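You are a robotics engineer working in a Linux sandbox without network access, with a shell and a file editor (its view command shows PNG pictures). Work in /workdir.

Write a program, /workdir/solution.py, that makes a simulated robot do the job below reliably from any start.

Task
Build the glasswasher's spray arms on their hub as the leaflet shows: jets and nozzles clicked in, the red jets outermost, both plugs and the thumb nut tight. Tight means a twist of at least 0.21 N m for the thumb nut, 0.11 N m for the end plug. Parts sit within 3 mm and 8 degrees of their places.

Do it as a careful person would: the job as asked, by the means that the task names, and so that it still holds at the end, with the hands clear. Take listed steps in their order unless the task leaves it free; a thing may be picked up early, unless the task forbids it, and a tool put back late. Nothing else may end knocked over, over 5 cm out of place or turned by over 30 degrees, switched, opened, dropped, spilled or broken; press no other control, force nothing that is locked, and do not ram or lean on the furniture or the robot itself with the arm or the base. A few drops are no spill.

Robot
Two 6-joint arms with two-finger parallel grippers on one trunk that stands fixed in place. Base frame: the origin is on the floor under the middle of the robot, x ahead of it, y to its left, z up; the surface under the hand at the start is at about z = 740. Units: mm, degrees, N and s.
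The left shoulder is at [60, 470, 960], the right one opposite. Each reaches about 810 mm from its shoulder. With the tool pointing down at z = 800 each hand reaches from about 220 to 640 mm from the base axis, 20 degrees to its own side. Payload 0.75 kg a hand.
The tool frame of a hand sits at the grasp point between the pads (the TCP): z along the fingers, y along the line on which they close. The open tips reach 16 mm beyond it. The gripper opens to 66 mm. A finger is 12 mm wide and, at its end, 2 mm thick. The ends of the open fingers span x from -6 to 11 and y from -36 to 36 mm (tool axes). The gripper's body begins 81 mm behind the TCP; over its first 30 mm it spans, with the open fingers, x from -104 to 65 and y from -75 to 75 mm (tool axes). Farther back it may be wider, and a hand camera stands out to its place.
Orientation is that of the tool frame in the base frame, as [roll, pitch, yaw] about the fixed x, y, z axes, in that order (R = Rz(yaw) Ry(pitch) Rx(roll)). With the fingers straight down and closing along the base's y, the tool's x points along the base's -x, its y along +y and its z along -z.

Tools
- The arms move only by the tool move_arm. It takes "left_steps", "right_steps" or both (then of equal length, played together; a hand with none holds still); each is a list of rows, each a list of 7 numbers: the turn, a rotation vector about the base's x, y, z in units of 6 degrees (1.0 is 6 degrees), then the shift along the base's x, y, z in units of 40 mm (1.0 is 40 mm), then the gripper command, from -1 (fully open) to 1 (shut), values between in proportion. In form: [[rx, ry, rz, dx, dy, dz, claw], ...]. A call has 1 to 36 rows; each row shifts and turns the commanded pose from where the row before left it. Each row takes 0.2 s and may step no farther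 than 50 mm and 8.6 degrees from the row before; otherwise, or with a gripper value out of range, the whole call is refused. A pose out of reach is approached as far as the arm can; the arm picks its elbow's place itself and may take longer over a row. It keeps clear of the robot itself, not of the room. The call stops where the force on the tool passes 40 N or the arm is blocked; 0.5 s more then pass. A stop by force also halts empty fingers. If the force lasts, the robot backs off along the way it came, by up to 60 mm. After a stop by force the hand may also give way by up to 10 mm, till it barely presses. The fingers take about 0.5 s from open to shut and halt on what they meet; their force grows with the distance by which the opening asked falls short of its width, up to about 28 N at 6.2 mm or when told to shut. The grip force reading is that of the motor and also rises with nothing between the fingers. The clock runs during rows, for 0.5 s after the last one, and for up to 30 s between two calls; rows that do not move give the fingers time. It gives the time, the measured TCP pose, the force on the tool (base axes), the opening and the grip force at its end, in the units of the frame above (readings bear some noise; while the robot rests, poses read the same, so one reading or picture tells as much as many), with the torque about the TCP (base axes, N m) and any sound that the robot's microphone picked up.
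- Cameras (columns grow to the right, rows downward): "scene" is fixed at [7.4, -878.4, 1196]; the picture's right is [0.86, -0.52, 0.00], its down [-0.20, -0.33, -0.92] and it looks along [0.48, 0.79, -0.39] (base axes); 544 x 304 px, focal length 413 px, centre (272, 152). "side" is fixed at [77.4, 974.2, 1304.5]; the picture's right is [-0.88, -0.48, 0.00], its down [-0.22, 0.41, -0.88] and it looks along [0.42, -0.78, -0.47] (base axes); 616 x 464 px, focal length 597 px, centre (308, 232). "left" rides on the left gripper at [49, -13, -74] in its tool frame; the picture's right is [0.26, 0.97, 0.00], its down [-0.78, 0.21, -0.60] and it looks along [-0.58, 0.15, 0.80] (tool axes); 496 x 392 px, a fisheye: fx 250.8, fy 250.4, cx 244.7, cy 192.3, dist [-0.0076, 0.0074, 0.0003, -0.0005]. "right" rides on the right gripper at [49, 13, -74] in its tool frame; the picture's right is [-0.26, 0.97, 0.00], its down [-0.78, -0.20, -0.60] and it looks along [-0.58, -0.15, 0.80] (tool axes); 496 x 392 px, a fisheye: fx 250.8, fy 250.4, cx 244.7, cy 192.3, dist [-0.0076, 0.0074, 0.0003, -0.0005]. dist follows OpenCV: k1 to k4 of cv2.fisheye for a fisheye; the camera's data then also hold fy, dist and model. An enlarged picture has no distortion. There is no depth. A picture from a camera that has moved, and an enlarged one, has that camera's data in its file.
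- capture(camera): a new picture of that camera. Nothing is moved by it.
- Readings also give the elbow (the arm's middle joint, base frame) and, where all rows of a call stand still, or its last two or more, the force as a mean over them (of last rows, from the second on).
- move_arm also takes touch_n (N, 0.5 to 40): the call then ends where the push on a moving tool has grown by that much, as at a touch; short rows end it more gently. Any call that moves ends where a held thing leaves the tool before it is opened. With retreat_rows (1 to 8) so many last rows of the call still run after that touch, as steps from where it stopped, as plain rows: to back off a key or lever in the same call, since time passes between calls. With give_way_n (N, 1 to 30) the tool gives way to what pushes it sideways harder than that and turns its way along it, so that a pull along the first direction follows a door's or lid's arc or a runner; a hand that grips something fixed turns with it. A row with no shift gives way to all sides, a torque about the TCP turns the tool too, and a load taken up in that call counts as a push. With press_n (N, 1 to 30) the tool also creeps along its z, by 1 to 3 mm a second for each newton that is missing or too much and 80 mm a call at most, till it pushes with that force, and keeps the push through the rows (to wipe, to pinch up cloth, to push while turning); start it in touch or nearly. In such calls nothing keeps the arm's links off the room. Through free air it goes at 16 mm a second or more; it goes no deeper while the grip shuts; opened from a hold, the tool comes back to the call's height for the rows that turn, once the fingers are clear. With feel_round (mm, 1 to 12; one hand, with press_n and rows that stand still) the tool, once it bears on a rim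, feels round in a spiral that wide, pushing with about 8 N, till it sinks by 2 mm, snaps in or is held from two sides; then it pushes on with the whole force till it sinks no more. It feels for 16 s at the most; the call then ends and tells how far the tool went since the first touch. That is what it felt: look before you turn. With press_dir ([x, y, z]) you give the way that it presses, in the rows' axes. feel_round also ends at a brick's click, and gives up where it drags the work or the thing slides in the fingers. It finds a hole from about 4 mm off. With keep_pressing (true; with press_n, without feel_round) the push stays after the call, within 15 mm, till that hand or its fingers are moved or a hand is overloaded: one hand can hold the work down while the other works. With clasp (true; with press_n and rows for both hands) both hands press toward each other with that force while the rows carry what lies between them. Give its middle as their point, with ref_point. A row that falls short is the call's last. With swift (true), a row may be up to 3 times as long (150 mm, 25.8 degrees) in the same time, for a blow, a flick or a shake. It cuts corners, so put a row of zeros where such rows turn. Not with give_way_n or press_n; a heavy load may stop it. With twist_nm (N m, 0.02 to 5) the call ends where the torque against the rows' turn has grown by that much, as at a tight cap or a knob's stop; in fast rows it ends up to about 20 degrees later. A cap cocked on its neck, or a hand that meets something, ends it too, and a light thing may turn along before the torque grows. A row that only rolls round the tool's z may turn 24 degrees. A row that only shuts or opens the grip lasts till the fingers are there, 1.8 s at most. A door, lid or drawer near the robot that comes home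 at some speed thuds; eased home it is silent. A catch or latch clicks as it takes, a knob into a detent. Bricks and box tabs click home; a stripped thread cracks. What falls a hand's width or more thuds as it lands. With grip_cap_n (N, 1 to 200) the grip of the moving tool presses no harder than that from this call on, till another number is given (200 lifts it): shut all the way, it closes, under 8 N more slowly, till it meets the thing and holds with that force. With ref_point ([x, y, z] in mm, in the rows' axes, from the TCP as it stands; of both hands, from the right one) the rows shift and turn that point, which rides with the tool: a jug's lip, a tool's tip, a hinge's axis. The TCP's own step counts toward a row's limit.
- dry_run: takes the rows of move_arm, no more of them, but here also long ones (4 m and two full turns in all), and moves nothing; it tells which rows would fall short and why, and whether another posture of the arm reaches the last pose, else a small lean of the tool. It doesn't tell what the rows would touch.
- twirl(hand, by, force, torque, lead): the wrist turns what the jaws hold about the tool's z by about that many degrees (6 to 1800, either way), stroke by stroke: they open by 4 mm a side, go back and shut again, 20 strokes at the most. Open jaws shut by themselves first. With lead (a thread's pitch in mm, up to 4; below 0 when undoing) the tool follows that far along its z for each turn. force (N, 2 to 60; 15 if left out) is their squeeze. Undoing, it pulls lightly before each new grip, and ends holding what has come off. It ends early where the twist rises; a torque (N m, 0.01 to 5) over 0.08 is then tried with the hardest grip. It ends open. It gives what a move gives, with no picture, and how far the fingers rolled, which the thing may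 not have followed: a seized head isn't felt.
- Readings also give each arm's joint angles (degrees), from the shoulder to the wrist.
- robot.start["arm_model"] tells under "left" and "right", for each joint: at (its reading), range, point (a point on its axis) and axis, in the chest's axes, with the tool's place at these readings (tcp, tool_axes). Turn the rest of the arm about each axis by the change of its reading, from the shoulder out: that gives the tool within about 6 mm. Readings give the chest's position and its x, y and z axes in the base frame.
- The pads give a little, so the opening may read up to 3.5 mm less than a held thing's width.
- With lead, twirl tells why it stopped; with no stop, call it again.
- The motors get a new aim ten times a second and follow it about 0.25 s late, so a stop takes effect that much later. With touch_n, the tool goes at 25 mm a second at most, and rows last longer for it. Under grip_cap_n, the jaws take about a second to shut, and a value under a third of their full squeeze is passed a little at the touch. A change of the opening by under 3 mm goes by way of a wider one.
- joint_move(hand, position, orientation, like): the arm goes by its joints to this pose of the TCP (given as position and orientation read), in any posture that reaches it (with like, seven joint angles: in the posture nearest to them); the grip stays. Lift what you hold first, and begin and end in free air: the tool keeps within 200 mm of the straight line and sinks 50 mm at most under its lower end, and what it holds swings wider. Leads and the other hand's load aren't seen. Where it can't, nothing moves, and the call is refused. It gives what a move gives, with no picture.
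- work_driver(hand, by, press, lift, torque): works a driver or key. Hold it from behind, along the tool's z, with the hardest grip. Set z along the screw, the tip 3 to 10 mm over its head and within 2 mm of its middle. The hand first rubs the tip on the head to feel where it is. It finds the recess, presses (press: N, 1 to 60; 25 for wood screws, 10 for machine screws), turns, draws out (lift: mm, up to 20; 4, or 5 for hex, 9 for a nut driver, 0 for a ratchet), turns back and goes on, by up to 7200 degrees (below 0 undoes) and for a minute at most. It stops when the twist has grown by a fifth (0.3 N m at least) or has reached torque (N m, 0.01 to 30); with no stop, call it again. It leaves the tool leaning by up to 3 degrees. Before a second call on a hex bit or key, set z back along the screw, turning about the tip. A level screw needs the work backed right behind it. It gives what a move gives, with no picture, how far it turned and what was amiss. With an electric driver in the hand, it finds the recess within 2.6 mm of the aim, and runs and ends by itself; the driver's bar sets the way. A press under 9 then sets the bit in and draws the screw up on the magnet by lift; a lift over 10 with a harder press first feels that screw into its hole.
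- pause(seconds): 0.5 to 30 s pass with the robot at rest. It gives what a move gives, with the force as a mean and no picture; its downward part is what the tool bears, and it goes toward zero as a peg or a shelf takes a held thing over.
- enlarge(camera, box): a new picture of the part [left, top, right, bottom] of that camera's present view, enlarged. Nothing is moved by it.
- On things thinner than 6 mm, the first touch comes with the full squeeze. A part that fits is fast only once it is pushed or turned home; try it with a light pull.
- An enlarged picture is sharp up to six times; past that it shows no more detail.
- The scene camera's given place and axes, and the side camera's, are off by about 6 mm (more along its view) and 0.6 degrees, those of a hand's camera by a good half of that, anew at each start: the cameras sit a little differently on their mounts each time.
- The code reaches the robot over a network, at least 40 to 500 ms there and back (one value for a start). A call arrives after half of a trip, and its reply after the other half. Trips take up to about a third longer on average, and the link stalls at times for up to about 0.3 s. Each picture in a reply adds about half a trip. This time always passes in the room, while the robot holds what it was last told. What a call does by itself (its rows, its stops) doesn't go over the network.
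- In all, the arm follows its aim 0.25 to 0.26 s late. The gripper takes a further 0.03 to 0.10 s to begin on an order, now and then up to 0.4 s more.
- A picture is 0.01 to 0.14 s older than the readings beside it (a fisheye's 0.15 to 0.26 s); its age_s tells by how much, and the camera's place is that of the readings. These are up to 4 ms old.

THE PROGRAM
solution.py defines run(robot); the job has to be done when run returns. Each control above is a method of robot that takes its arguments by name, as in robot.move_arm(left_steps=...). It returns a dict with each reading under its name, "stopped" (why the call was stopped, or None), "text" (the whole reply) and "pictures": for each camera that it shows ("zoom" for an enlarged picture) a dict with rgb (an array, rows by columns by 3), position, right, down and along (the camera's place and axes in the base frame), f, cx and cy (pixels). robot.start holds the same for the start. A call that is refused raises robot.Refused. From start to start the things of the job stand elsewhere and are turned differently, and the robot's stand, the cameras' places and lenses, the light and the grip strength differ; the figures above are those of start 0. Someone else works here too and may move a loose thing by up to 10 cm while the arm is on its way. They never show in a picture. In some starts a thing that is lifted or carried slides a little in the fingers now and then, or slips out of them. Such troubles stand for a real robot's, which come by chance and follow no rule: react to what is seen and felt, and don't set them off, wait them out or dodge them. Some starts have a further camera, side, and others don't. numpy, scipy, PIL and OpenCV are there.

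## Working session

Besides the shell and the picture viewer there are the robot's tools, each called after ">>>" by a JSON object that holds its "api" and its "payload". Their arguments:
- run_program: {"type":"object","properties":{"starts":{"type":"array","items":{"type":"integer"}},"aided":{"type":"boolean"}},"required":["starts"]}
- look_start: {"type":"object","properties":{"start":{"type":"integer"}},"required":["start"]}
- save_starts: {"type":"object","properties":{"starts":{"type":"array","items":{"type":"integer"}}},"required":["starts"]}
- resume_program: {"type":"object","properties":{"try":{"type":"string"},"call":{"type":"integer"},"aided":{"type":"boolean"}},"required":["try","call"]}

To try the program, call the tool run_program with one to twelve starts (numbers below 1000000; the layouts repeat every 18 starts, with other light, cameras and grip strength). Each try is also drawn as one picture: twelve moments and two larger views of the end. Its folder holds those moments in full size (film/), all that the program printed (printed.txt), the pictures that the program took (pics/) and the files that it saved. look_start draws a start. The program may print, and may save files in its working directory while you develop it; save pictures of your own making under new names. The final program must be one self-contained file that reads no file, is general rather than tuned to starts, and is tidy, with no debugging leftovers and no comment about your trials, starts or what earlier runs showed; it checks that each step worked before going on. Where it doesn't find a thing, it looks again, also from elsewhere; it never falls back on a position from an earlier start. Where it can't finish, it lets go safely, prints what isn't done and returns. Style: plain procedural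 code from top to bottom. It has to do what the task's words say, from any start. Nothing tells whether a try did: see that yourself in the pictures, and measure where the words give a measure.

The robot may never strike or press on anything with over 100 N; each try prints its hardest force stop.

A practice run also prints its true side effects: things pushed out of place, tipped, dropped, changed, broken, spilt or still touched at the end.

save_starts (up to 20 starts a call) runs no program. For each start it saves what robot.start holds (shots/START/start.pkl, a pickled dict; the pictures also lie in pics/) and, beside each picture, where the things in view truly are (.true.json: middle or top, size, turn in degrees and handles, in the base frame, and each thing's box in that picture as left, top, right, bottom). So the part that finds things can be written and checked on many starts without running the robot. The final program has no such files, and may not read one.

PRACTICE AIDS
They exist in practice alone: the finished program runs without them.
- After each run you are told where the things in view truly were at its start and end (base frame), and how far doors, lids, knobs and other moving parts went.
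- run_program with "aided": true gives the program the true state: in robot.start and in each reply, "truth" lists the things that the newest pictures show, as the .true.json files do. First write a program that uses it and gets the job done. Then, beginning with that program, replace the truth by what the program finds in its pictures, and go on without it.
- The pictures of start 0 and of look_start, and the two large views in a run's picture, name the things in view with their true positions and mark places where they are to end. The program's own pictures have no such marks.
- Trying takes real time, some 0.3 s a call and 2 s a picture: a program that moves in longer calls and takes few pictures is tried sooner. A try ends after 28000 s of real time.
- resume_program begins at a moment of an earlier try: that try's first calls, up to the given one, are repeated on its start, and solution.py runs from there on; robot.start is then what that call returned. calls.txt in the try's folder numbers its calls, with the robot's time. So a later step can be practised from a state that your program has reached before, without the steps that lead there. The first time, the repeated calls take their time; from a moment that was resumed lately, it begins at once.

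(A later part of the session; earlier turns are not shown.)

>>> {"api": "run_program", "payload": {"starts": [100,101,102,103,104,105,106,107,108,109,110,111]}}

```text
start 100: the program ran to its end; ended at 1950 s after 1141 calls; force stops 0; side effects: none; picture: runs/040_start100/film.png
truly, at the start (base frame, mm): spray arm hub middle [572.0, 144.0, 816.0], turned -49.0 degrees; scrap screen middle [555.0, -220.0, 757.0], turned -90.0 degrees; bearing ring middle [503.0, 323.0, 746.0], turned 28.0 degrees; wash arm middle [512.0, 435.0, 759.0], turned -2.0 degrees; spacer sleeve middle [338.0, 277.0, 753.0], turned 98.0 degrees; rinse arm middle [515.0, 510.0, 756.0], turned -92.0 degrees; thrust washer middle [335.0, 204.0, 744.0], turned -64.0 degrees; thumb nut middle [361.0, 72.0, 750.0], turned -135.0 degrees; wash jet middle [303.0, 66.0, 751.0], turned -23.0 degrees; wash jet middle [667.0, -85.0, 751.0], turned 15.0 degrees; wash jet middle [514.0, -99.0, 755.0], turned 48.0 degrees; wash jet middle [434.0, -26.0, 751.0], turned -105.0 degrees; drive jet middle [404.0, -397.0, 751.0], turned 7.0 degrees; drive jet middle [372.0, -305.0, 751.0], turned -39.0 degrees; end plug middle [579.0, -331.0, 756.0], turned -101.0 degrees; end plug middle [332.0, -29.0, 756.0], turned -18.0 degrees
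truly, at the end (base frame, mm): spray arm hub middle [414.0, 253.0, 816.0], turned -55.0 degrees; scrap screen middle [414.0, 254.0, 766.0], turned -74.0 degrees; bearing ring middle [414.0, 254.0, 801.0], turned 21.0 degrees; wash arm middle [414.0, 254.0, 818.0], turned -56.0 degrees; spacer sleeve middle [414.0, 254.0, 842.0], turned 101.0 degrees; rinse arm middle [414.0, 254.0, 863.0], turned -55.0 degrees; thrust washer middle [413.0, 254.0, 875.0], turned -78.0 degrees; thumb nut middle [414.0, 253.0, 889.0], turned 132.0 degrees; wash jet middle [441.0, 214.0, 831.0], turned 29.0 degrees; wash jet middle [369.0, 320.0, 831.0], turned 108.0 degrees; wash jet middle [459.0, 188.0, 831.0], turned 89.0 degrees; wash jet middle [387.0, 293.0, 831.0], turned -69.0 degrees; drive jet middle [477.0, 162.0, 831.0], turned 90.0 degrees; drive jet middle [351.0, 346.0, 831.0], turned -24.0 degrees; end plug middle [322.0, 387.0, 835.0], turned 0.0 degrees; end plug middle [506.0, 120.0, 835.0], turned 22.0 degrees
The spray arms are built.

start 101: the program ran to its end; ended at 1634 s after 906 calls; force stops 0; side effects: none; picture: runs/040_start101/film.png
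truly, at the start (base frame, mm): spray arm hub middle [568.0, 61.0, 816.0], turned -123.0 degrees; scrap screen middle [555.0, -270.0, 757.0], turned -90.0 degrees; bearing ring middle [633.0, 236.0, 746.0], turned 73.0 degrees; wash arm middle [355.0, 97.0, 751.0], turned 88.0 degrees; spacer sleeve middle [461.0, 273.0, 753.0], turned 118.0 degrees; rinse arm middle [486.0, 466.0, 756.0], turned 91.0 degrees; thrust washer middle [566.0, 219.0, 744.0], turned 86.0 degrees; thumb nut middle [597.0, -144.0, 754.0], turned 49.0 degrees; wash jet middle [281.0, -268.0, 751.0], turned -134.0 degrees; wash jet middle [483.0, -354.0, 751.0], turned -151.0 degrees; wash jet middle [436.0, -126.0, 756.0], turned -81.0 degrees; wash jet middle [718.0, -162.0, 751.0], turned -65.0 degrees; drive jet middle [411.0, -442.0, 751.0], turned -88.0 degrees; drive jet middle [307.0, -374.0, 751.0], turned -15.0 degrees; end plug middle [311.0, -226.0, 760.0], turned 159.0 degrees; end plug middle [293.0, -30.0, 756.0], turned -116.0 degrees
truly, at the end (base frame, mm): spray arm hub middle [404.0, 115.0, 816.0], turned -118.0 degrees; scrap screen middle [403.0, 115.0, 766.0], turned -11.0 degrees; bearing ring middle [403.0, 115.0, 801.0], turned 54.0 degrees; wash arm middle [403.0, 115.0, 818.0], turned 63.0 degrees; spacer sleeve middle [403.0, 115.0, 842.0], turned 84.0 degrees; rinse arm middle [404.0, 115.0, 863.0], turned 64.0 degrees; thrust washer middle [403.0, 115.0, 875.0], turned 61.0 degrees; thumb nut middle [404.0, 115.0, 889.0], turned 85.0 degrees; wash jet middle [367.0, 44.0, 831.0], turned 166.0 degrees; wash jet middle [425.0, 158.0, 831.0], turned 180.0 degrees; wash jet middle [381.0, 72.0, 831.0], turned -78.0 degrees; wash jet middle [440.0, 186.0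, 831.0], turned 2.0 degrees; drive jet middle [352.0, 15.0, 831.0], turned -26.0 degrees; drive jet middle [455.0, 215.0, 831.0], turned -70.0 degrees; end plug middle [477.0, 259.0, 835.0], turned -106.0 degrees; end plug middle [329.0, -29.0, 835.0], turned -91.0 degrees
The spray arms are built.

start 102: the program ran to its end; ended at 1909 s after 893 calls; force stops 0; side effects: none; picture: runs/040_start102/film.png
truly, at the start (base frame, mm): spray arm hub middle [495.0, 150.0, 816.0], turned -90.0 degrees; scrap screen middle [555.0, -220.0, 757.0], turned -90.0 degrees; bearing ring middle [671.0, 549.0, 754.0], turned -163.0 degrees; wash arm middle [498.0, 399.0, 759.0], turned -6.0 degrees; spacer sleeve middle [456.0, 292.0, 753.0], turned 136.0 degrees; rinse arm middle [505.0, 473.0, 756.0], turned -96.0 degrees; thrust washer middle [502.0, 682.0, 744.0], turned -59.0 degrees; thumb nut middle [660.0, -119.0, 750.0], turned -28.0 degrees; wash jet middle [313.0, -176.0, 755.0], turned -15.0 degrees; wash jet middle [540.0, -14.0, 751.0], turned 132.0 degrees; wash jet middle [287.0, 50.0, 751.0], turned 149.0 degrees; wash jet middle [393.0, 45.0, 751.0], turned 126.0 degrees; drive jet middle [348.0, 74.0, 751.0], turned -34.0 degrees; drive jet middle [333.0, 22.0, 751.0], turned -48.0 degrees; end plug middle [578.0, -344.0, 752.0], turned -8.0 degrees; end plug middle [440.0, -361.0, 756.0], turned -136.0 degrees
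truly, at the end (base frame, mm): spray arm hub middle [380.0, 159.0, 816.0], turned -95.0 degrees; scrap screen middle [380.0, 158.0, 766.0], turned -103.0 degrees; bearing ring middle [380.0, 159.0, 801.0], turned 121.0 degrees; wash arm middle [380.0, 158.0, 818.0], turned -96.0 degrees; spacer sleeve middle [379.0, 159.0, 842.0], turned 120.0 degrees; rinse arm middle [380.0, 159.0, 863.0], turned -95.0 degrees; thrust washer middle [502.0, 682.0, 744.0], turned -59.0 degrees; thumb nut middle [660.0, -119.0, 750.0], turned -28.0 degrees; wash jet middle [371.0, 79.0, 831.0], turned 44.0 degrees; wash jet middle [389.0, 238.0, 831.0], turned 112.0 degrees; wash jet middle [374.0, 111.0, 831.0], turned 161.0 degrees; wash jet middle [385.0, 206.0, 831.0], turned 101.0 degrees; drive jet middle [367.0, 47.0, 831.0], turned -39.0 degrees; drive jet middle [392.0, 270.0, 831.0], turned -57.0 degrees; end plug middle [398.0, 319.0, 835.0], turned -73.0 degrees; end plug middle [362.0, -3.0, 835.0], turned -76.0 degrees
Stopped: part 17, a nozzle, could not be fitted
Not done: nozzle, thrust washer, thumb nut

start 103: the program ran to its end; ended at 1826 s after 970 calls; force stops 0; side effects: none; picture: runs/040_start103/film.png
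truly, at the start (base frame, mm): spray arm hub middle [556.0, 146.0, 816.0], turned -126.0 degrees; scrap screen middle [605.0, -270.0, 757.0], turned -90.0 degrees; bearing ring middle [505.0, 631.0, 746.0], turned -14.0 degrees; wash arm middle [515.0, 358.0, 759.0], turned 0.0 degrees; spacer sleeve middle [483.0, 482.0, 761.0], turned 168.0 degrees; rinse arm middle [515.0, 433.0, 756.0], turned -90.0 degrees; thrust washer middle [580.0, 530.0, 752.0], turned -105.0 degrees; thumb nut middle [632.0, -28.0, 750.0], turned -12.0 degrees; wash jet middle [321.0, -307.0, 751.0], turned -45.0 degrees; wash jet middle [658.0, -128.0, 755.0], turned 101.0 degrees; wash jet middle [412.0, 93.0, 751.0], turned 13.0 degrees; wash jet middle [400.0, -80.0, 751.0], turned -24.0 degrees; drive jet middle [458.0, -447.0, 751.0], turned 63.0 degrees; drive jet middle [371.0, 91.0, 751.0], turned -139.0 degrees; end plug middle [326.0, -255.0, 756.0], turned -136.0 degrees; end plug middle [345.0, -409.0, 756.0], turned -91.0 degrees
truly, at the end (base frame, mm): spray arm hub middle [435.0, 160.0, 816.0], turned -128.0 degrees; scrap screen middle [435.0, 160.0, 766.0], turned -105.0 degrees; bearing ring middle [435.0, 160.0, 801.0], turned -77.0 degrees; wash arm middle [435.0, 160.0, 818.0], turned -129.0 degrees; spacer sleeve middle [435.0, 160.0, 842.0], turned 143.0 degrees; rinse arm middle [435.0, 160.0, 863.0], turned -129.0 degrees; thrust washer middle [435.0, 160.0, 875.0], turned 144.0 degrees; thumb nut middle [435.0, 160.0, 889.0], turned 25.0 degrees; wash jet middle [384.0, 97.0, 831.0], turned 67.0 degrees; wash jet middle [485.0, 222.0, 831.0], turned -145.0 degrees; wash jet middle [404.0, 122.0, 831.0], turned -1.0 degrees; wash jet middle [465.0,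 197.0, 831.0], turned -9.0 degrees; drive jet middle [505.0, 247.0, 831.0], turned 106.0 degrees; drive jet middle [364.0, 73.0, 831.0], turned -133.0 degrees; end plug middle [333.0, 34.0, 835.0], turned -55.0 degrees; end plug middle [536.0, 286.0, 835.0], turned -164.0 degrees
The spray arms are built.

start 104: the program ran to its end; ended at 1924 s after 933 calls; force stops 0; side effects: none; picture: runs/040_start104/film.png
truly, at the start (base frame, mm): spray arm hub middle [534.0, 27.0, 816.0], turned 4.0 degrees; scrap screen middle [555.0, -420.0, 757.0], turned -90.0 degrees; bearing ring middle [601.0, 450.0, 746.0], turned -108.0 degrees; wash arm middle [515.0, 189.0, 759.0], turned 0.0 degrees; spacer sleeve middle [663.0, 336.0, 761.0], turned 112.0 degrees; rinse arm middle [515.0, 264.0, 756.0], turned -90.0 degrees; thrust washer middle [315.0, 94.0, 744.0], turned -156.0 degrees; thumb nut middle [320.0, -581.0, 750.0], turned -144.0 degrees; wash jet middle [394.0, -13.0, 751.0], turned -83.0 degrees; wash jet middle [633.0, -134.0, 751.0], turned -116.0 degrees; wash jet middle [374.0, -275.0, 756.0], turned 9.0 degrees; wash jet middle [567.0, -177.0, 751.0], turned 50.0 degrees; drive jet middle [648.0, -222.0, 751.0], turned -136.0 degrees; drive jet middle [273.0, -418.0, 751.0], turned 52.0 degrees; end plug middle [366.0, -223.0, 756.0], turned 122.0 degrees; end plug middle [276.0, -362.0, 756.0], turned -47.0 degrees
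truly, at the end (base frame, mm): spray arm hub middle [393.0, -116.0, 816.0], turned 4.0 degrees; scrap screen middle [393.0, -116.0, 766.0], turned -46.0 degrees; bearing ring middle [394.0, -115.0, 801.0], turned -143.0 degrees; wash arm middle [394.0, -116.0, 818.0], turned 1.0 degrees; spacer sleeve middle [393.0, -115.0, 842.0], turned 86.0 degrees; rinse arm middle [393.0, -116.0, 863.0], turned -176.0 degrees; thrust washer middle [394.0, -115.0, 875.0], turned -153.0 degrees; thumb nut middle [393.0, -116.0, 889.0], turned -69.0 degrees; wash jet middle [474.0, -114.0, 831.0], turned 109.0 degrees; wash jet middle [314.0, -118.0, 831.0], turned -176.0 degrees; wash jet middle [346.0, -117.0, 831.0], turned -30.0 degrees; wash jet middle [442.0, -114.0, 831.0], turned 23.0 degrees; drive jet middle [506.0, -113.0, 831.0], turned -123.0 degrees; drive jet middle [282.0, -118.0, 831.0], turned 108.0 degrees; end plug middle [556.0, -112.0, 835.0], turned 148.0 degrees; end plug middle [232.0, -120.0, 835.0], turned 20.0 degrees
The spray arms are built.

start 105: the program ran to its end; ended at 1418 s after 860 calls; force stops 0; side effects: none; picture: runs/040_start105/film.png
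truly, at the start (base frame, mm): spray arm hub middle [448.0, -51.0, 816.0], turned -162.0 degrees; scrap screen middle [547.0, -433.0, 757.0], turned 8.0 degrees; bearing ring middle [488.0, 86.0, 746.0], turned 178.0 degrees; wash arm middle [494.0, 265.0, 759.0], turned 6.0 degrees; spacer sleeve middle [407.0, 92.0, 753.0], turned 102.0 degrees; rinse arm middle [486.0, 340.0, 756.0], turned -84.0 degrees; thrust washer middle [344.0, 413.0, 752.0], turned 87.0 degrees; thumb nut middle [649.0, -74.0, 750.0], turned -16.0 degrees; wash jet middle [445.0, -276.0, 756.0], turned 158.0 degrees; wash jet middle [592.0, -219.0, 751.0], turned -107.0 degrees; wash jet middle [287.0, -372.0, 751.0], turned -1.0 degrees; wash jet middle [596.0, -142.0, 751.0], turned 15.0 degrees; drive jet middle [458.0, -227.0, 751.0], turned 65.0 degrees; drive jet middle [572.0, -548.0, 751.0], turned -121.0 degrees; end plug middle [386.0, -188.0, 756.0], turned 129.0 degrees; end plug middle [663.0, -353.0, 756.0], turned -34.0 degrees
truly, at the end (base frame, mm): spray arm hub middle [391.0, 89.0, 816.0], turned -159.0 degrees; scrap screen middle [391.0, 88.0, 766.0], turned 114.0 degrees; bearing ring middle [391.0, 89.0, 801.0], turned 165.0 degrees; wash arm middle [391.0, 89.0, 818.0], turned 23.0 degrees; spacer sleeve middle [391.0, 89.0, 842.0], turned 108.0 degrees; rinse arm middle [391.0, 89.0, 863.0], turned -159.0 degrees; thrust washer middle [391.0, 89.0, 875.0], turned 49.0 degrees; thumb nut middle [391.0, 89.0, 889.0], turned 15.0 degrees; wash jet middle [465.0, 120.0, 831.0], turned 143.0 degrees; wash jet middle [347.0, 70.0, 831.0], turned -72.0 degrees; wash jet middle [435.0, 107.0, 831.0], turned 104.0 degrees; wash jet middle [317.0, 58.0, 831.0],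 turned 50.0 degrees; drive jet middle [494.0, 132.0, 831.0], turned 109.0 degrees; drive jet middle [288.0, 45.0, 831.0], turned -35.0 degrees; end plug middle [242.0, 26.0, 835.0], turned -178.0 degrees; end plug middle [540.0, 151.0, 835.0], turned 47.0 degrees
The spray arms are built.

start 106: the program ran to its end; ended at 1499 s after 886 calls; force stops 0; side effects: none; picture: runs/040_start106/film.png
truly, at the start (base frame, mm): spray arm hub middle [471.0, -297.0, 816.0], turned -119.0 degrees; scrap screen middle [555.0, -620.0, 757.0], turned -90.0 degrees; bearing ring middle [436.0, -8.0, 754.0], turned 172.0 degrees; wash arm middle [516.0, -104.0, 751.0], turned -173.0 degrees; spacer sleeve middle [389.0, 240.0, 753.0], turned -44.0 degrees; rinse arm middle [465.0, 89.0, 756.0], turned -90.0 degrees; thrust washer middle [609.0, 262.0, 744.0], turned -128.0 degrees; thumb nut middle [593.0, -500.0, 754.0], turned -71.0 degrees; wash jet middle [640.0, -493.0, 751.0], turned 138.0 degrees; wash jet middle [348.0, -782.0, 751.0], turned 101.0 degrees; wash jet middle [559.0, -446.0, 751.0], turned 154.0 degrees; wash jet middle [519.0, -726.0, 751.0], turned -13.0 degrees; drive jet middle [427.0, -453.0, 751.0], turned -111.0 degrees; drive jet middle [434.0, -730.0, 751.0], turned -74.0 degrees; end plug middle [284.0, -372.0, 756.0], turned -118.0 degrees; end plug middle [281.0, -430.0, 756.0], turned 164.0 degrees
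truly, at the end (base frame, mm): spray arm hub middle [471.0, -297.0, 816.0], turned -119.0 degrees; scrap screen middle [471.0, -297.0, 766.0], turned -38.0 degrees; bearing ring middle [471.0, -297.0, 801.0], turned 108.0 degrees; wash arm middle [471.0, -297.0, 818.0], turned -118.0 degrees; spacer sleeve middle [471.0, -297.0, 842.0], turned -103.0 degrees; rinse arm middle [471.0, -297.0, 863.0], turned -118.0 degrees; thrust washer middle [470.0, -297.0, 875.0], turned 155.0 degrees; thumb nut middle [471.0, -297.0, 889.0], turned -47.0 degrees; wash jet middle [433.0, -367.0, 831.0], turned 160.0 degrees; wash jet middle [494.0, -255.0, 831.0], turned -179.0 degrees; wash jet middle [509.0, -227.0, 831.0], turned -162.0 degrees; wash jet middle [448.0, -339.0, 831.0], turned 32.0 degrees; drive jet middle [524.0, -199.0, 831.0], turned -161.0 degrees; drive jet middle [418.0, -396.0, 831.0], turned -19.0 degrees; end plug middle [394.0, -440.0, 835.0], turned -122.0 degrees; end plug middle [548.0, -155.0, 835.0], turned 155.0 degrees
The spray arms are built.

start 107: the program ran to its end; ended at 1622 s after 849 calls; force stops 0; side effects: none; picture: runs/040_start107/film.png
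truly, at the start (base frame, mm): spray arm hub middle [562.0, -186.0, 816.0], turned 109.0 degrees; scrap screen middle [555.0, -520.0, 757.0], turned -90.0 degrees; bearing ring middle [484.0, 20.0, 746.0], turned 43.0 degrees; wash arm middle [490.0, 115.0, 759.0], turned 0.0 degrees; spacer sleeve middle [461.0, 354.0, 753.0], turned 129.0 degrees; rinse arm middle [490.0, 190.0, 756.0], turned -90.0 degrees; thrust washer middle [523.0, 365.0, 744.0], turned 32.0 degrees; thumb nut middle [403.0, -656.0, 750.0], turned 59.0 degrees; wash jet middle [422.0, -320.0, 751.0], turned -167.0 degrees; wash jet middle [484.0, -378.0, 755.0], turned 109.0 degrees; wash jet middle [556.0, -632.0, 751.0], turned -39.0 degrees; wash jet middle [592.0, -409.0, 755.0], turned -153.0 degrees; drive jet middle [312.0, -185.0, 751.0], turned -105.0 degrees; drive jet middle [381.0, -327.0, 751.0], turned -116.0 degrees; end plug middle [329.0, -324.0, 756.0], turned -4.0 degrees; end plug middle [475.0, -656.0, 756.0], turned -84.0 degrees
truly, at the end (base frame, mm): spray arm hub middle [502.0, -221.0, 816.0], turned 108.0 degrees; scrap screen middle [501.0, -222.0, 766.0], turned -61.0 degrees; bearing ring middle [501.0, -221.0, 801.0], turned 46.0 degrees; wash arm middle [502.0, -221.0, 818.0], turned 106.0 degrees; spacer sleeve middle [501.0, -221.0, 842.0], turned 48.0 degrees; rinse arm middle [501.0, -221.0, 863.0], turned 107.0 degrees; thrust washer middle [501.0, -221.0, 875.0], turned -118.0 degrees; thumb nut middle [502.0, -221.0, 889.0], turned 115.0 degrees; wash jet middle [488.0, -175.0, 831.0], turned -158.0 degrees; wash jet middle [524.0, -298.0, 831.0], turned 156.0 degrees; wash jet middle [515.0, -268.0, 831.0], turned 22.0 degrees; wash jet middle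 [479.0, -145.0, 831.0], turned 100.0 degrees; drive jet middle [533.0, -329.0, 831.0], turned -135.0 degrees; drive jet middle [470.0, -114.0, 831.0], turned -103.0 degrees; end plug middle [456.0, -66.0, 835.0], turned 32.0 degrees; end plug middle [547.0, -377.0, 835.0], turned -31.0 degrees
The spray arms are built.

start 108: the program ran to its end; ended at 2046 s after 1064 calls; force stops 0; side effects: none; picture: runs/040_start108/film.png
truly, at the start (base frame, mm): spray arm hub middle [501.0, 114.0, 816.0], turned 77.0 degrees; scrap screen middle [551.0, -278.0, 757.0], turned -90.0 degrees; bearing ring middle [695.0, 560.0, 746.0], turned -22.0 degrees; wash arm middle [509.0, 306.0, 759.0], turned -1.0 degrees; spacer sleeve middle [344.0, 477.0, 761.0], turned -119.0 degrees; rinse arm middle [511.0, 381.0, 756.0], turned -91.0 degrees; thrust washer middle [339.0, 149.0, 744.0], turned 96.0 degrees; thumb nut middle [268.0, -390.0, 750.0], turned 133.0 degrees; wash jet middle [581.0, -59.0, 751.0], turned 150.0 degrees; wash jet middle [322.0, -77.0, 751.0], turned -138.0 degrees; wash jet middle [276.0, 37.0, 751.0], turned 13.0 degrees; wash jet middle [321.0, 4.0, 751.0], turned 120.0 degrees; drive jet middle [481.0, -471.0, 751.0], turned -5.0 degrees; drive jet middle [599.0, -106.0, 751.0], turned -171.0 degrees; end plug middle [414.0, -117.0, 756.0], turned 150.0 degrees; end plug middle [522.0, -437.0, 756.0], turned 15.0 degrees
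truly, at the end (base frame, mm): spray arm hub middle [408.0, 125.0, 816.0], turned 73.0 degrees; scrap screen middle [407.0, 125.0, 766.0], turned -102.0 degrees; bearing ring middle [408.0, 125.0, 801.0], turned -56.0 degrees; wash arm middle [408.0, 125.0, 818.0], turned -108.0 degrees; spacer sleeve middle [408.0, 125.0, 842.0], turned -160.0 degrees; rinse arm middle [408.0, 125.0, 863.0], turned -105.0 degrees; thrust washer middle [327.0, 152.0, 744.0], turned 88.0 degrees; thumb nut middle [268.0, -390.0, 750.0], turned 133.0 degrees; wash jet middle [432.0, 202.0, 831.0], turned -109.0 degrees; wash jet middle [383.0, 49.0, 831.0], turned -135.0 degrees; wash jet middle [422.0, 171.0, 831.0], turned 46.0 degrees; wash jet middle [393.0, 80.0, 831.0], turned 72.0 degrees; drive jet middle [373.0, 19.0, 831.0], turned 53.0 degrees; drive jet middle [442.0, 232.0, 831.0], turned -83.0 degrees; end plug middle [358.0, -29.0, 835.0], turned 174.0 degrees; end plug middle [457.0, 280.0, 835.0], turned 58.0 degrees
Stopped: part 18, a thrust washer, could not be fitted
Not done: thrust washer, thumb nut

start 109: the program ran to its end; ended at 1140 s after 592 calls; force stops 0; side effects: none; picture: runs/040_start109/film.png
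truly, at the start (base frame, mm): spray arm hub middle [545.0, 0.0, 816.0], turned -90.0 degrees; scrap screen middle [605.0, -370.0, 757.0], turned -90.0 degrees; bearing ring middle [623.0, 161.0, 746.0], turned 68.0 degrees; wash arm middle [540.0, 265.0, 759.0], turned 0.0 degrees; spacer sleeve middle [539.0, 140.0, 753.0], turned -57.0 degrees; rinse arm middle [540.0, 340.0, 756.0], turned -90.0 degrees; thrust washer middle [339.0, 200.0, 744.0], turned 75.0 degrees; thumb nut middle [582.0, -507.0, 750.0], turned 11.0 degrees; wash jet middle [367.0, -259.0, 755.0], turned 58.0 degrees; wash jet middle [432.0, -148.0, 751.0], turned 72.0 degrees; wash jet middle [337.0, -393.0, 751.0], turned 15.0 degrees; wash jet middle [367.0, -309.0, 755.0], turned 89.0 degrees; drive jet middle [575.0, -191.0, 751.0], turned -94.0 degrees; drive jet middle [379.0, -45.0, 751.0], turned 122.0 degrees; end plug middle [525.0, -183.0, 756.0], turned 77.0 degrees; end plug middle [546.0, -271.0, 760.0], turned -11.0 degrees
truly, at the end (base frame, mm): spray arm hub middle [395.0, 54.0, 816.0], turned -95.0 degrees; scrap screen middle [395.0, 53.0, 766.0], turned -89.0 degrees; bearing ring middle [395.0, 54.0, 801.0], turned 42.0 degrees; wash arm middle [395.0, 54.0, 818.0], turned -98.0 degrees; spacer sleeve middle [547.0, 180.0, 753.0], turned -49.0 degrees; rinse arm middle [540.0, 340.0, 756.0], turned -90.0 degrees; thrust washer middle [404.0, 400.0, 752.0], turned 149.0 degrees; thumb nut middle [582.0, -507.0, 750.0], turned 11.0 degrees; wash jet middle [365.0, -259.0, 755.0], turned 58.0 degrees; wash jet middle [389.0, 7.0, 831.0], turned 84.0 degrees; wash jet middle [402.0, 102.0, 831.0], turned 158.0 degrees; wash jet middle [384.0, -25.0, 831.0], turned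 141.0 degrees; drive jet middle [410.0, 165.0, 831.0], turned -48.0 degrees; drive jet middle [380.0, -57.0, 831.0], turned 114.0 degrees; end plug middle [417.0, 215.0, 835.0], turned 92.0 degrees; end plug middle [373.0, -106.0, 835.0], turned 27.0 degrees
Stopped: part 11, a blue jet, could not be fitted
Not done: blue jet, spacer sleeve, rinse arm, nozzle, nozzle, nozzle, nozzle, thrust washer, thumb nut

start 110: the program ran to its end; ended at 1553 s after 881 calls; force stops 0; side effects: none; picture: runs/040_start110/film.png
truly, at the start (base frame, mm): spray arm hub middle [557.0, -203.0, 816.0], turned 8.0 degrees; scrap screen middle [555.0, -520.0, 757.0], turned -90.0 degrees; bearing ring middle [465.0, 21.0, 746.0], turned -133.0 degrees; wash arm middle [490.0, 115.0, 759.0], turned 0.0 degrees; spacer sleeve middle [574.0, 253.0, 761.0], turned 111.0 degrees; rinse arm middle [490.0, 190.0, 756.0], turned -90.0 degrees; thrust washer middle [392.0, 352.0, 744.0], turned 5.0 degrees; thumb nut middle [358.0, -336.0, 750.0], turned 18.0 degrees; wash jet middle [663.0, -351.0, 751.0], turned -156.0 degrees; wash jet middle [316.0, -114.0, 751.0], turned -143.0 degrees; wash jet middle [288.0, -400.0, 751.0], turned 2.0 degrees; wash jet middle [362.0, -667.0, 751.0], turned -152.0 degrees; drive jet middle [643.0, -401.0, 751.0], turned -15.0 degrees; drive jet middle [549.0, -334.0, 751.0], turned 127.0 degrees; end plug middle [316.0, -648.0, 756.0], turned 168.0 degrees; end plug middle [495.0, -404.0, 760.0], turned -77.0 degrees
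truly, at the end (base frame, mm): spray arm hub middle [400.0, -229.0, 816.0], turned 12.0 degrees; scrap screen middle [399.0, -229.0, 766.0], turned -55.0 degrees; bearing ring middle [399.0, -229.0, 801.0], turned -109.0 degrees; wash arm middle [399.0, -229.0, 818.0], turned 10.0 degrees; spacer sleeve middle [399.0, -229.0, 842.0], turned 58.0 degrees; rinse arm middle [399.0, -230.0, 863.0], turned 12.0 degrees; thrust washer middle [399.0, -230.0, 875.0], turned -128.0 degrees; thumb nut middle [400.0, -229.0, 889.0], turned 5.0 degrees; wash jet middle [478.0, -215.0, 831.0], turned -134.0 degrees; wash jet middle [352.0, -238.0, 831.0], turned -151.0 degrees; wash jet middle [321.0, -243.0, 831.0], turned 42.0 degrees; wash jet middle [446.0, -221.0, 831.0], turned -83.0 degrees; drive jet middle [509.0, -209.0, 831.0], turned 20.0 degrees; drive jet middle [289.0, -249.0, 831.0], turned 160.0 degrees; end plug middle [559.0, -200.0, 835.0], turned -111.0 degrees; end plug middle [240.0, -258.0, 835.0], turned -24.0 degrees
The spray arms are built.

start 111: the program ran to its end; ended at 1399 s after 772 calls; force stops 0; side effects: none; picture: runs/040_start111/film.png
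truly, at the start (base frame, mm): spray arm hub middle [457.0, 28.0, 816.0], turned -83.0 degrees; scrap screen middle [555.0, -320.0, 757.0], turned -90.0 degrees; bearing ring middle [526.0, 448.0, 754.0], turned 5.0 degrees; wash arm middle [490.0, 315.0, 759.0], turned 0.0 degrees; spacer sleeve middle [565.0, 181.0, 753.0], turned -173.0 degrees; rinse arm middle [479.0, 596.0, 748.0], turned 90.0 degrees; thrust washer middle [634.0, 374.0, 752.0], turned -97.0 degrees; thumb nut middle [635.0, 63.0, 750.0], turned -61.0 degrees; wash jet middle [532.0, -417.0, 749.0], turned 133.0 degrees; wash jet middle [671.0, -273.0, 751.0], turned 140.0 degrees; wash jet middle [523.0, -129.0, 751.0], turned -150.0 degrees; wash jet middle [281.0, -341.0, 751.0], turned 102.0 degrees; drive jet middle [438.0, -439.0, 751.0], turned 24.0 degrees; drive jet middle [421.0, -132.0, 751.0], turned 73.0 degrees; end plug middle [294.0, -101.0, 756.0], turned 71.0 degrees; end plug middle [312.0, -186.0, 760.0], turned -100.0 degrees
truly, at the end (base frame, mm): spray arm hub middle [422.0, 62.0, 816.0], turned -80.0 degrees; scrap screen middle [421.0, 62.0, 766.0], turned 4.0 degrees; bearing ring middle [422.0, 62.0, 801.0], turned -49.0 degrees; wash arm middle [422.0, 62.0, 818.0], turned -80.0 degrees; spacer sleeve middle [422.0, 62.0, 842.0], turned 175.0 degrees; rinse arm middle [422.0, 62.0, 863.0], turned 100.0 degrees; thrust washer middle [422.0, 62.0, 875.0], turned -137.0 degrees; thumb nut middle [422.0, 62.0, 889.0], turned -88.0 degrees; wash jet middle [408.0, 141.0, 831.0], turned -14.0 degrees; wash jet middle [414.0, 109.0, 831.0], turned 172.0 degrees; wash jet middle [431.0, 15.0, 831.0], turned 166.0 degrees; wash jet middle [436.0, -17.0, 831.0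], turned 41.0 degrees; drive jet middle [402.0, 172.0, 831.0], turned 107.0 degrees; drive jet middle [442.0, -48.0, 831.0], turned 78.0 degrees; end plug middle [451.0, -97.0, 835.0], turned 75.0 degrees; end plug middle [393.0, 221.0, 835.0], turned -108.0 degrees
The spray arms are built.
```

```bash
cd /workdir; wc dev/src/*.py; cat dev/mk.sh dev/mkfinal.sh; cat dev/y1.py; cat dev/final.py; ls dev
```

```text
   379   1743  15475 dev/src/a_base.py
    63    372   3221 dev/src/b_calib.py
   222   1606  12103 dev/src/c_fit.py
   190   1219   9306 dev/src/d_things.py
    70    338   4686 dev/src/dbg.py
   225   1707  13458 dev/src/e_find.py
   189   1470  10928 dev/src/f_plan.py
    92    467   3594 dev/src/g_act.py
   156   1089   8575 dev/src/h_moves.py
    71    528   4008 dev/src/i_hub.py
   245   1783  14016 dev/src/j_see.py
   607   3611  28332 dev/src/k_do.py
  2509  15933 127702 total
#!/bin/bash
# mk.sh X : solution = sources + dbg + dev/X.py
cd /workdir; cat dev/src/[a-y]_*.py dev/src/dbg.py dev/$1.py > solution.py; python3 -m py_compile solution.py && wc -l solution.py
#!/bin/bash
# the clean, self-contained program
cd /workdir; cat dev/src/[a-y]_*.py dev/final.py | grep -v '#DBG' > solution.py; python3 -m py_compile solution.py && wc -l solution.py

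def main(robot):
    if not restore(robot):
        set_up(robot); world.next=-1
        for hand in world.hands: anchor(hand)
        survey()
        checkpoint('survey')
    if world.next<0: prepare_site(); world.next=0; checkpoint('site')
    build()
    for hand in world.hands: park(hand)
    print('ALL DONE'); log('ALL DONE')
def run(robot): guarded(main,robot)


def stand_down(hand):
    """Sets down what the hand still holds and takes the hand clear of the work."""
    try:
        if hand.held:
            set_aside(hand)
        park(hand)
    except (RuntimeError, world.robot.Refused) as trouble:
        print(f"The {hand.name} hand could not be cleared: {trouble}")


def run(robot):
    set_up(robot)
    try:
        for hand in world.hands:
            anchor(hand)
        survey()
        prepare_site()
        build()
    except (RuntimeError, robot.Refused) as trouble:
        print(f"Stopped: {trouble}")
    for hand in world.hands if world.hub else ():
        stand_down(hand)
    left_over = [kind for step, (kind, *_) in enumerate(STEPS) if step not in world.done]
    print("Not done: " + ", ".join(left_over) if left_over else "The spray arms are built.")
ba.py
ba2.py
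ba3.py
ba_009_start0.pkl
ba_009_start1.pkl
ba_009_start2.pkl
cov.py
e1.py
e2.py
e3.py
e4.py
e5.py
e6.py
ed.py
err0.py
fin.py
fin0.png
fin1.png
final.py
fr.py
g.py
kin.py
l.sh
lag.py
ld.py
leaf.png
lib0.py
m_scene_0.png
m_scene_1.png
m_side_0.png
m_side_1.png
mk.sh
mkfinal.sh
mnt.py
mont.py
o.png
o1.png
plan.txt
plot.py
resume.txt
s.py
solution_039.py
src
src_028
src_029
src_033
src_035
src_036
src_037
src_039
st.py
t_76.py
t_all.py
t_cal.py
t_cal2.py
t_cal3.py
t_dim.py
t_dim2.py
t_draw.py
t_fin.py
t_find.py
t_k.py
t_lag.py
t_lag2.py
t_lag3.py
t_lag4.py
t_ly.py
t_m.py
t_mem.py
t_noz.py
t_nut.py
t_o.py
t_plan.py
t_plug.py
t_prop.py
t_prop2.py
t_scr.py
t_v.py
t_x.py
v.py
x1.py
x2.py
x3.py
x4.py
x5.py
x6.py
x7.py
x8.py
x9.py
y1.py
z0.png
z1.png
z2.png
```

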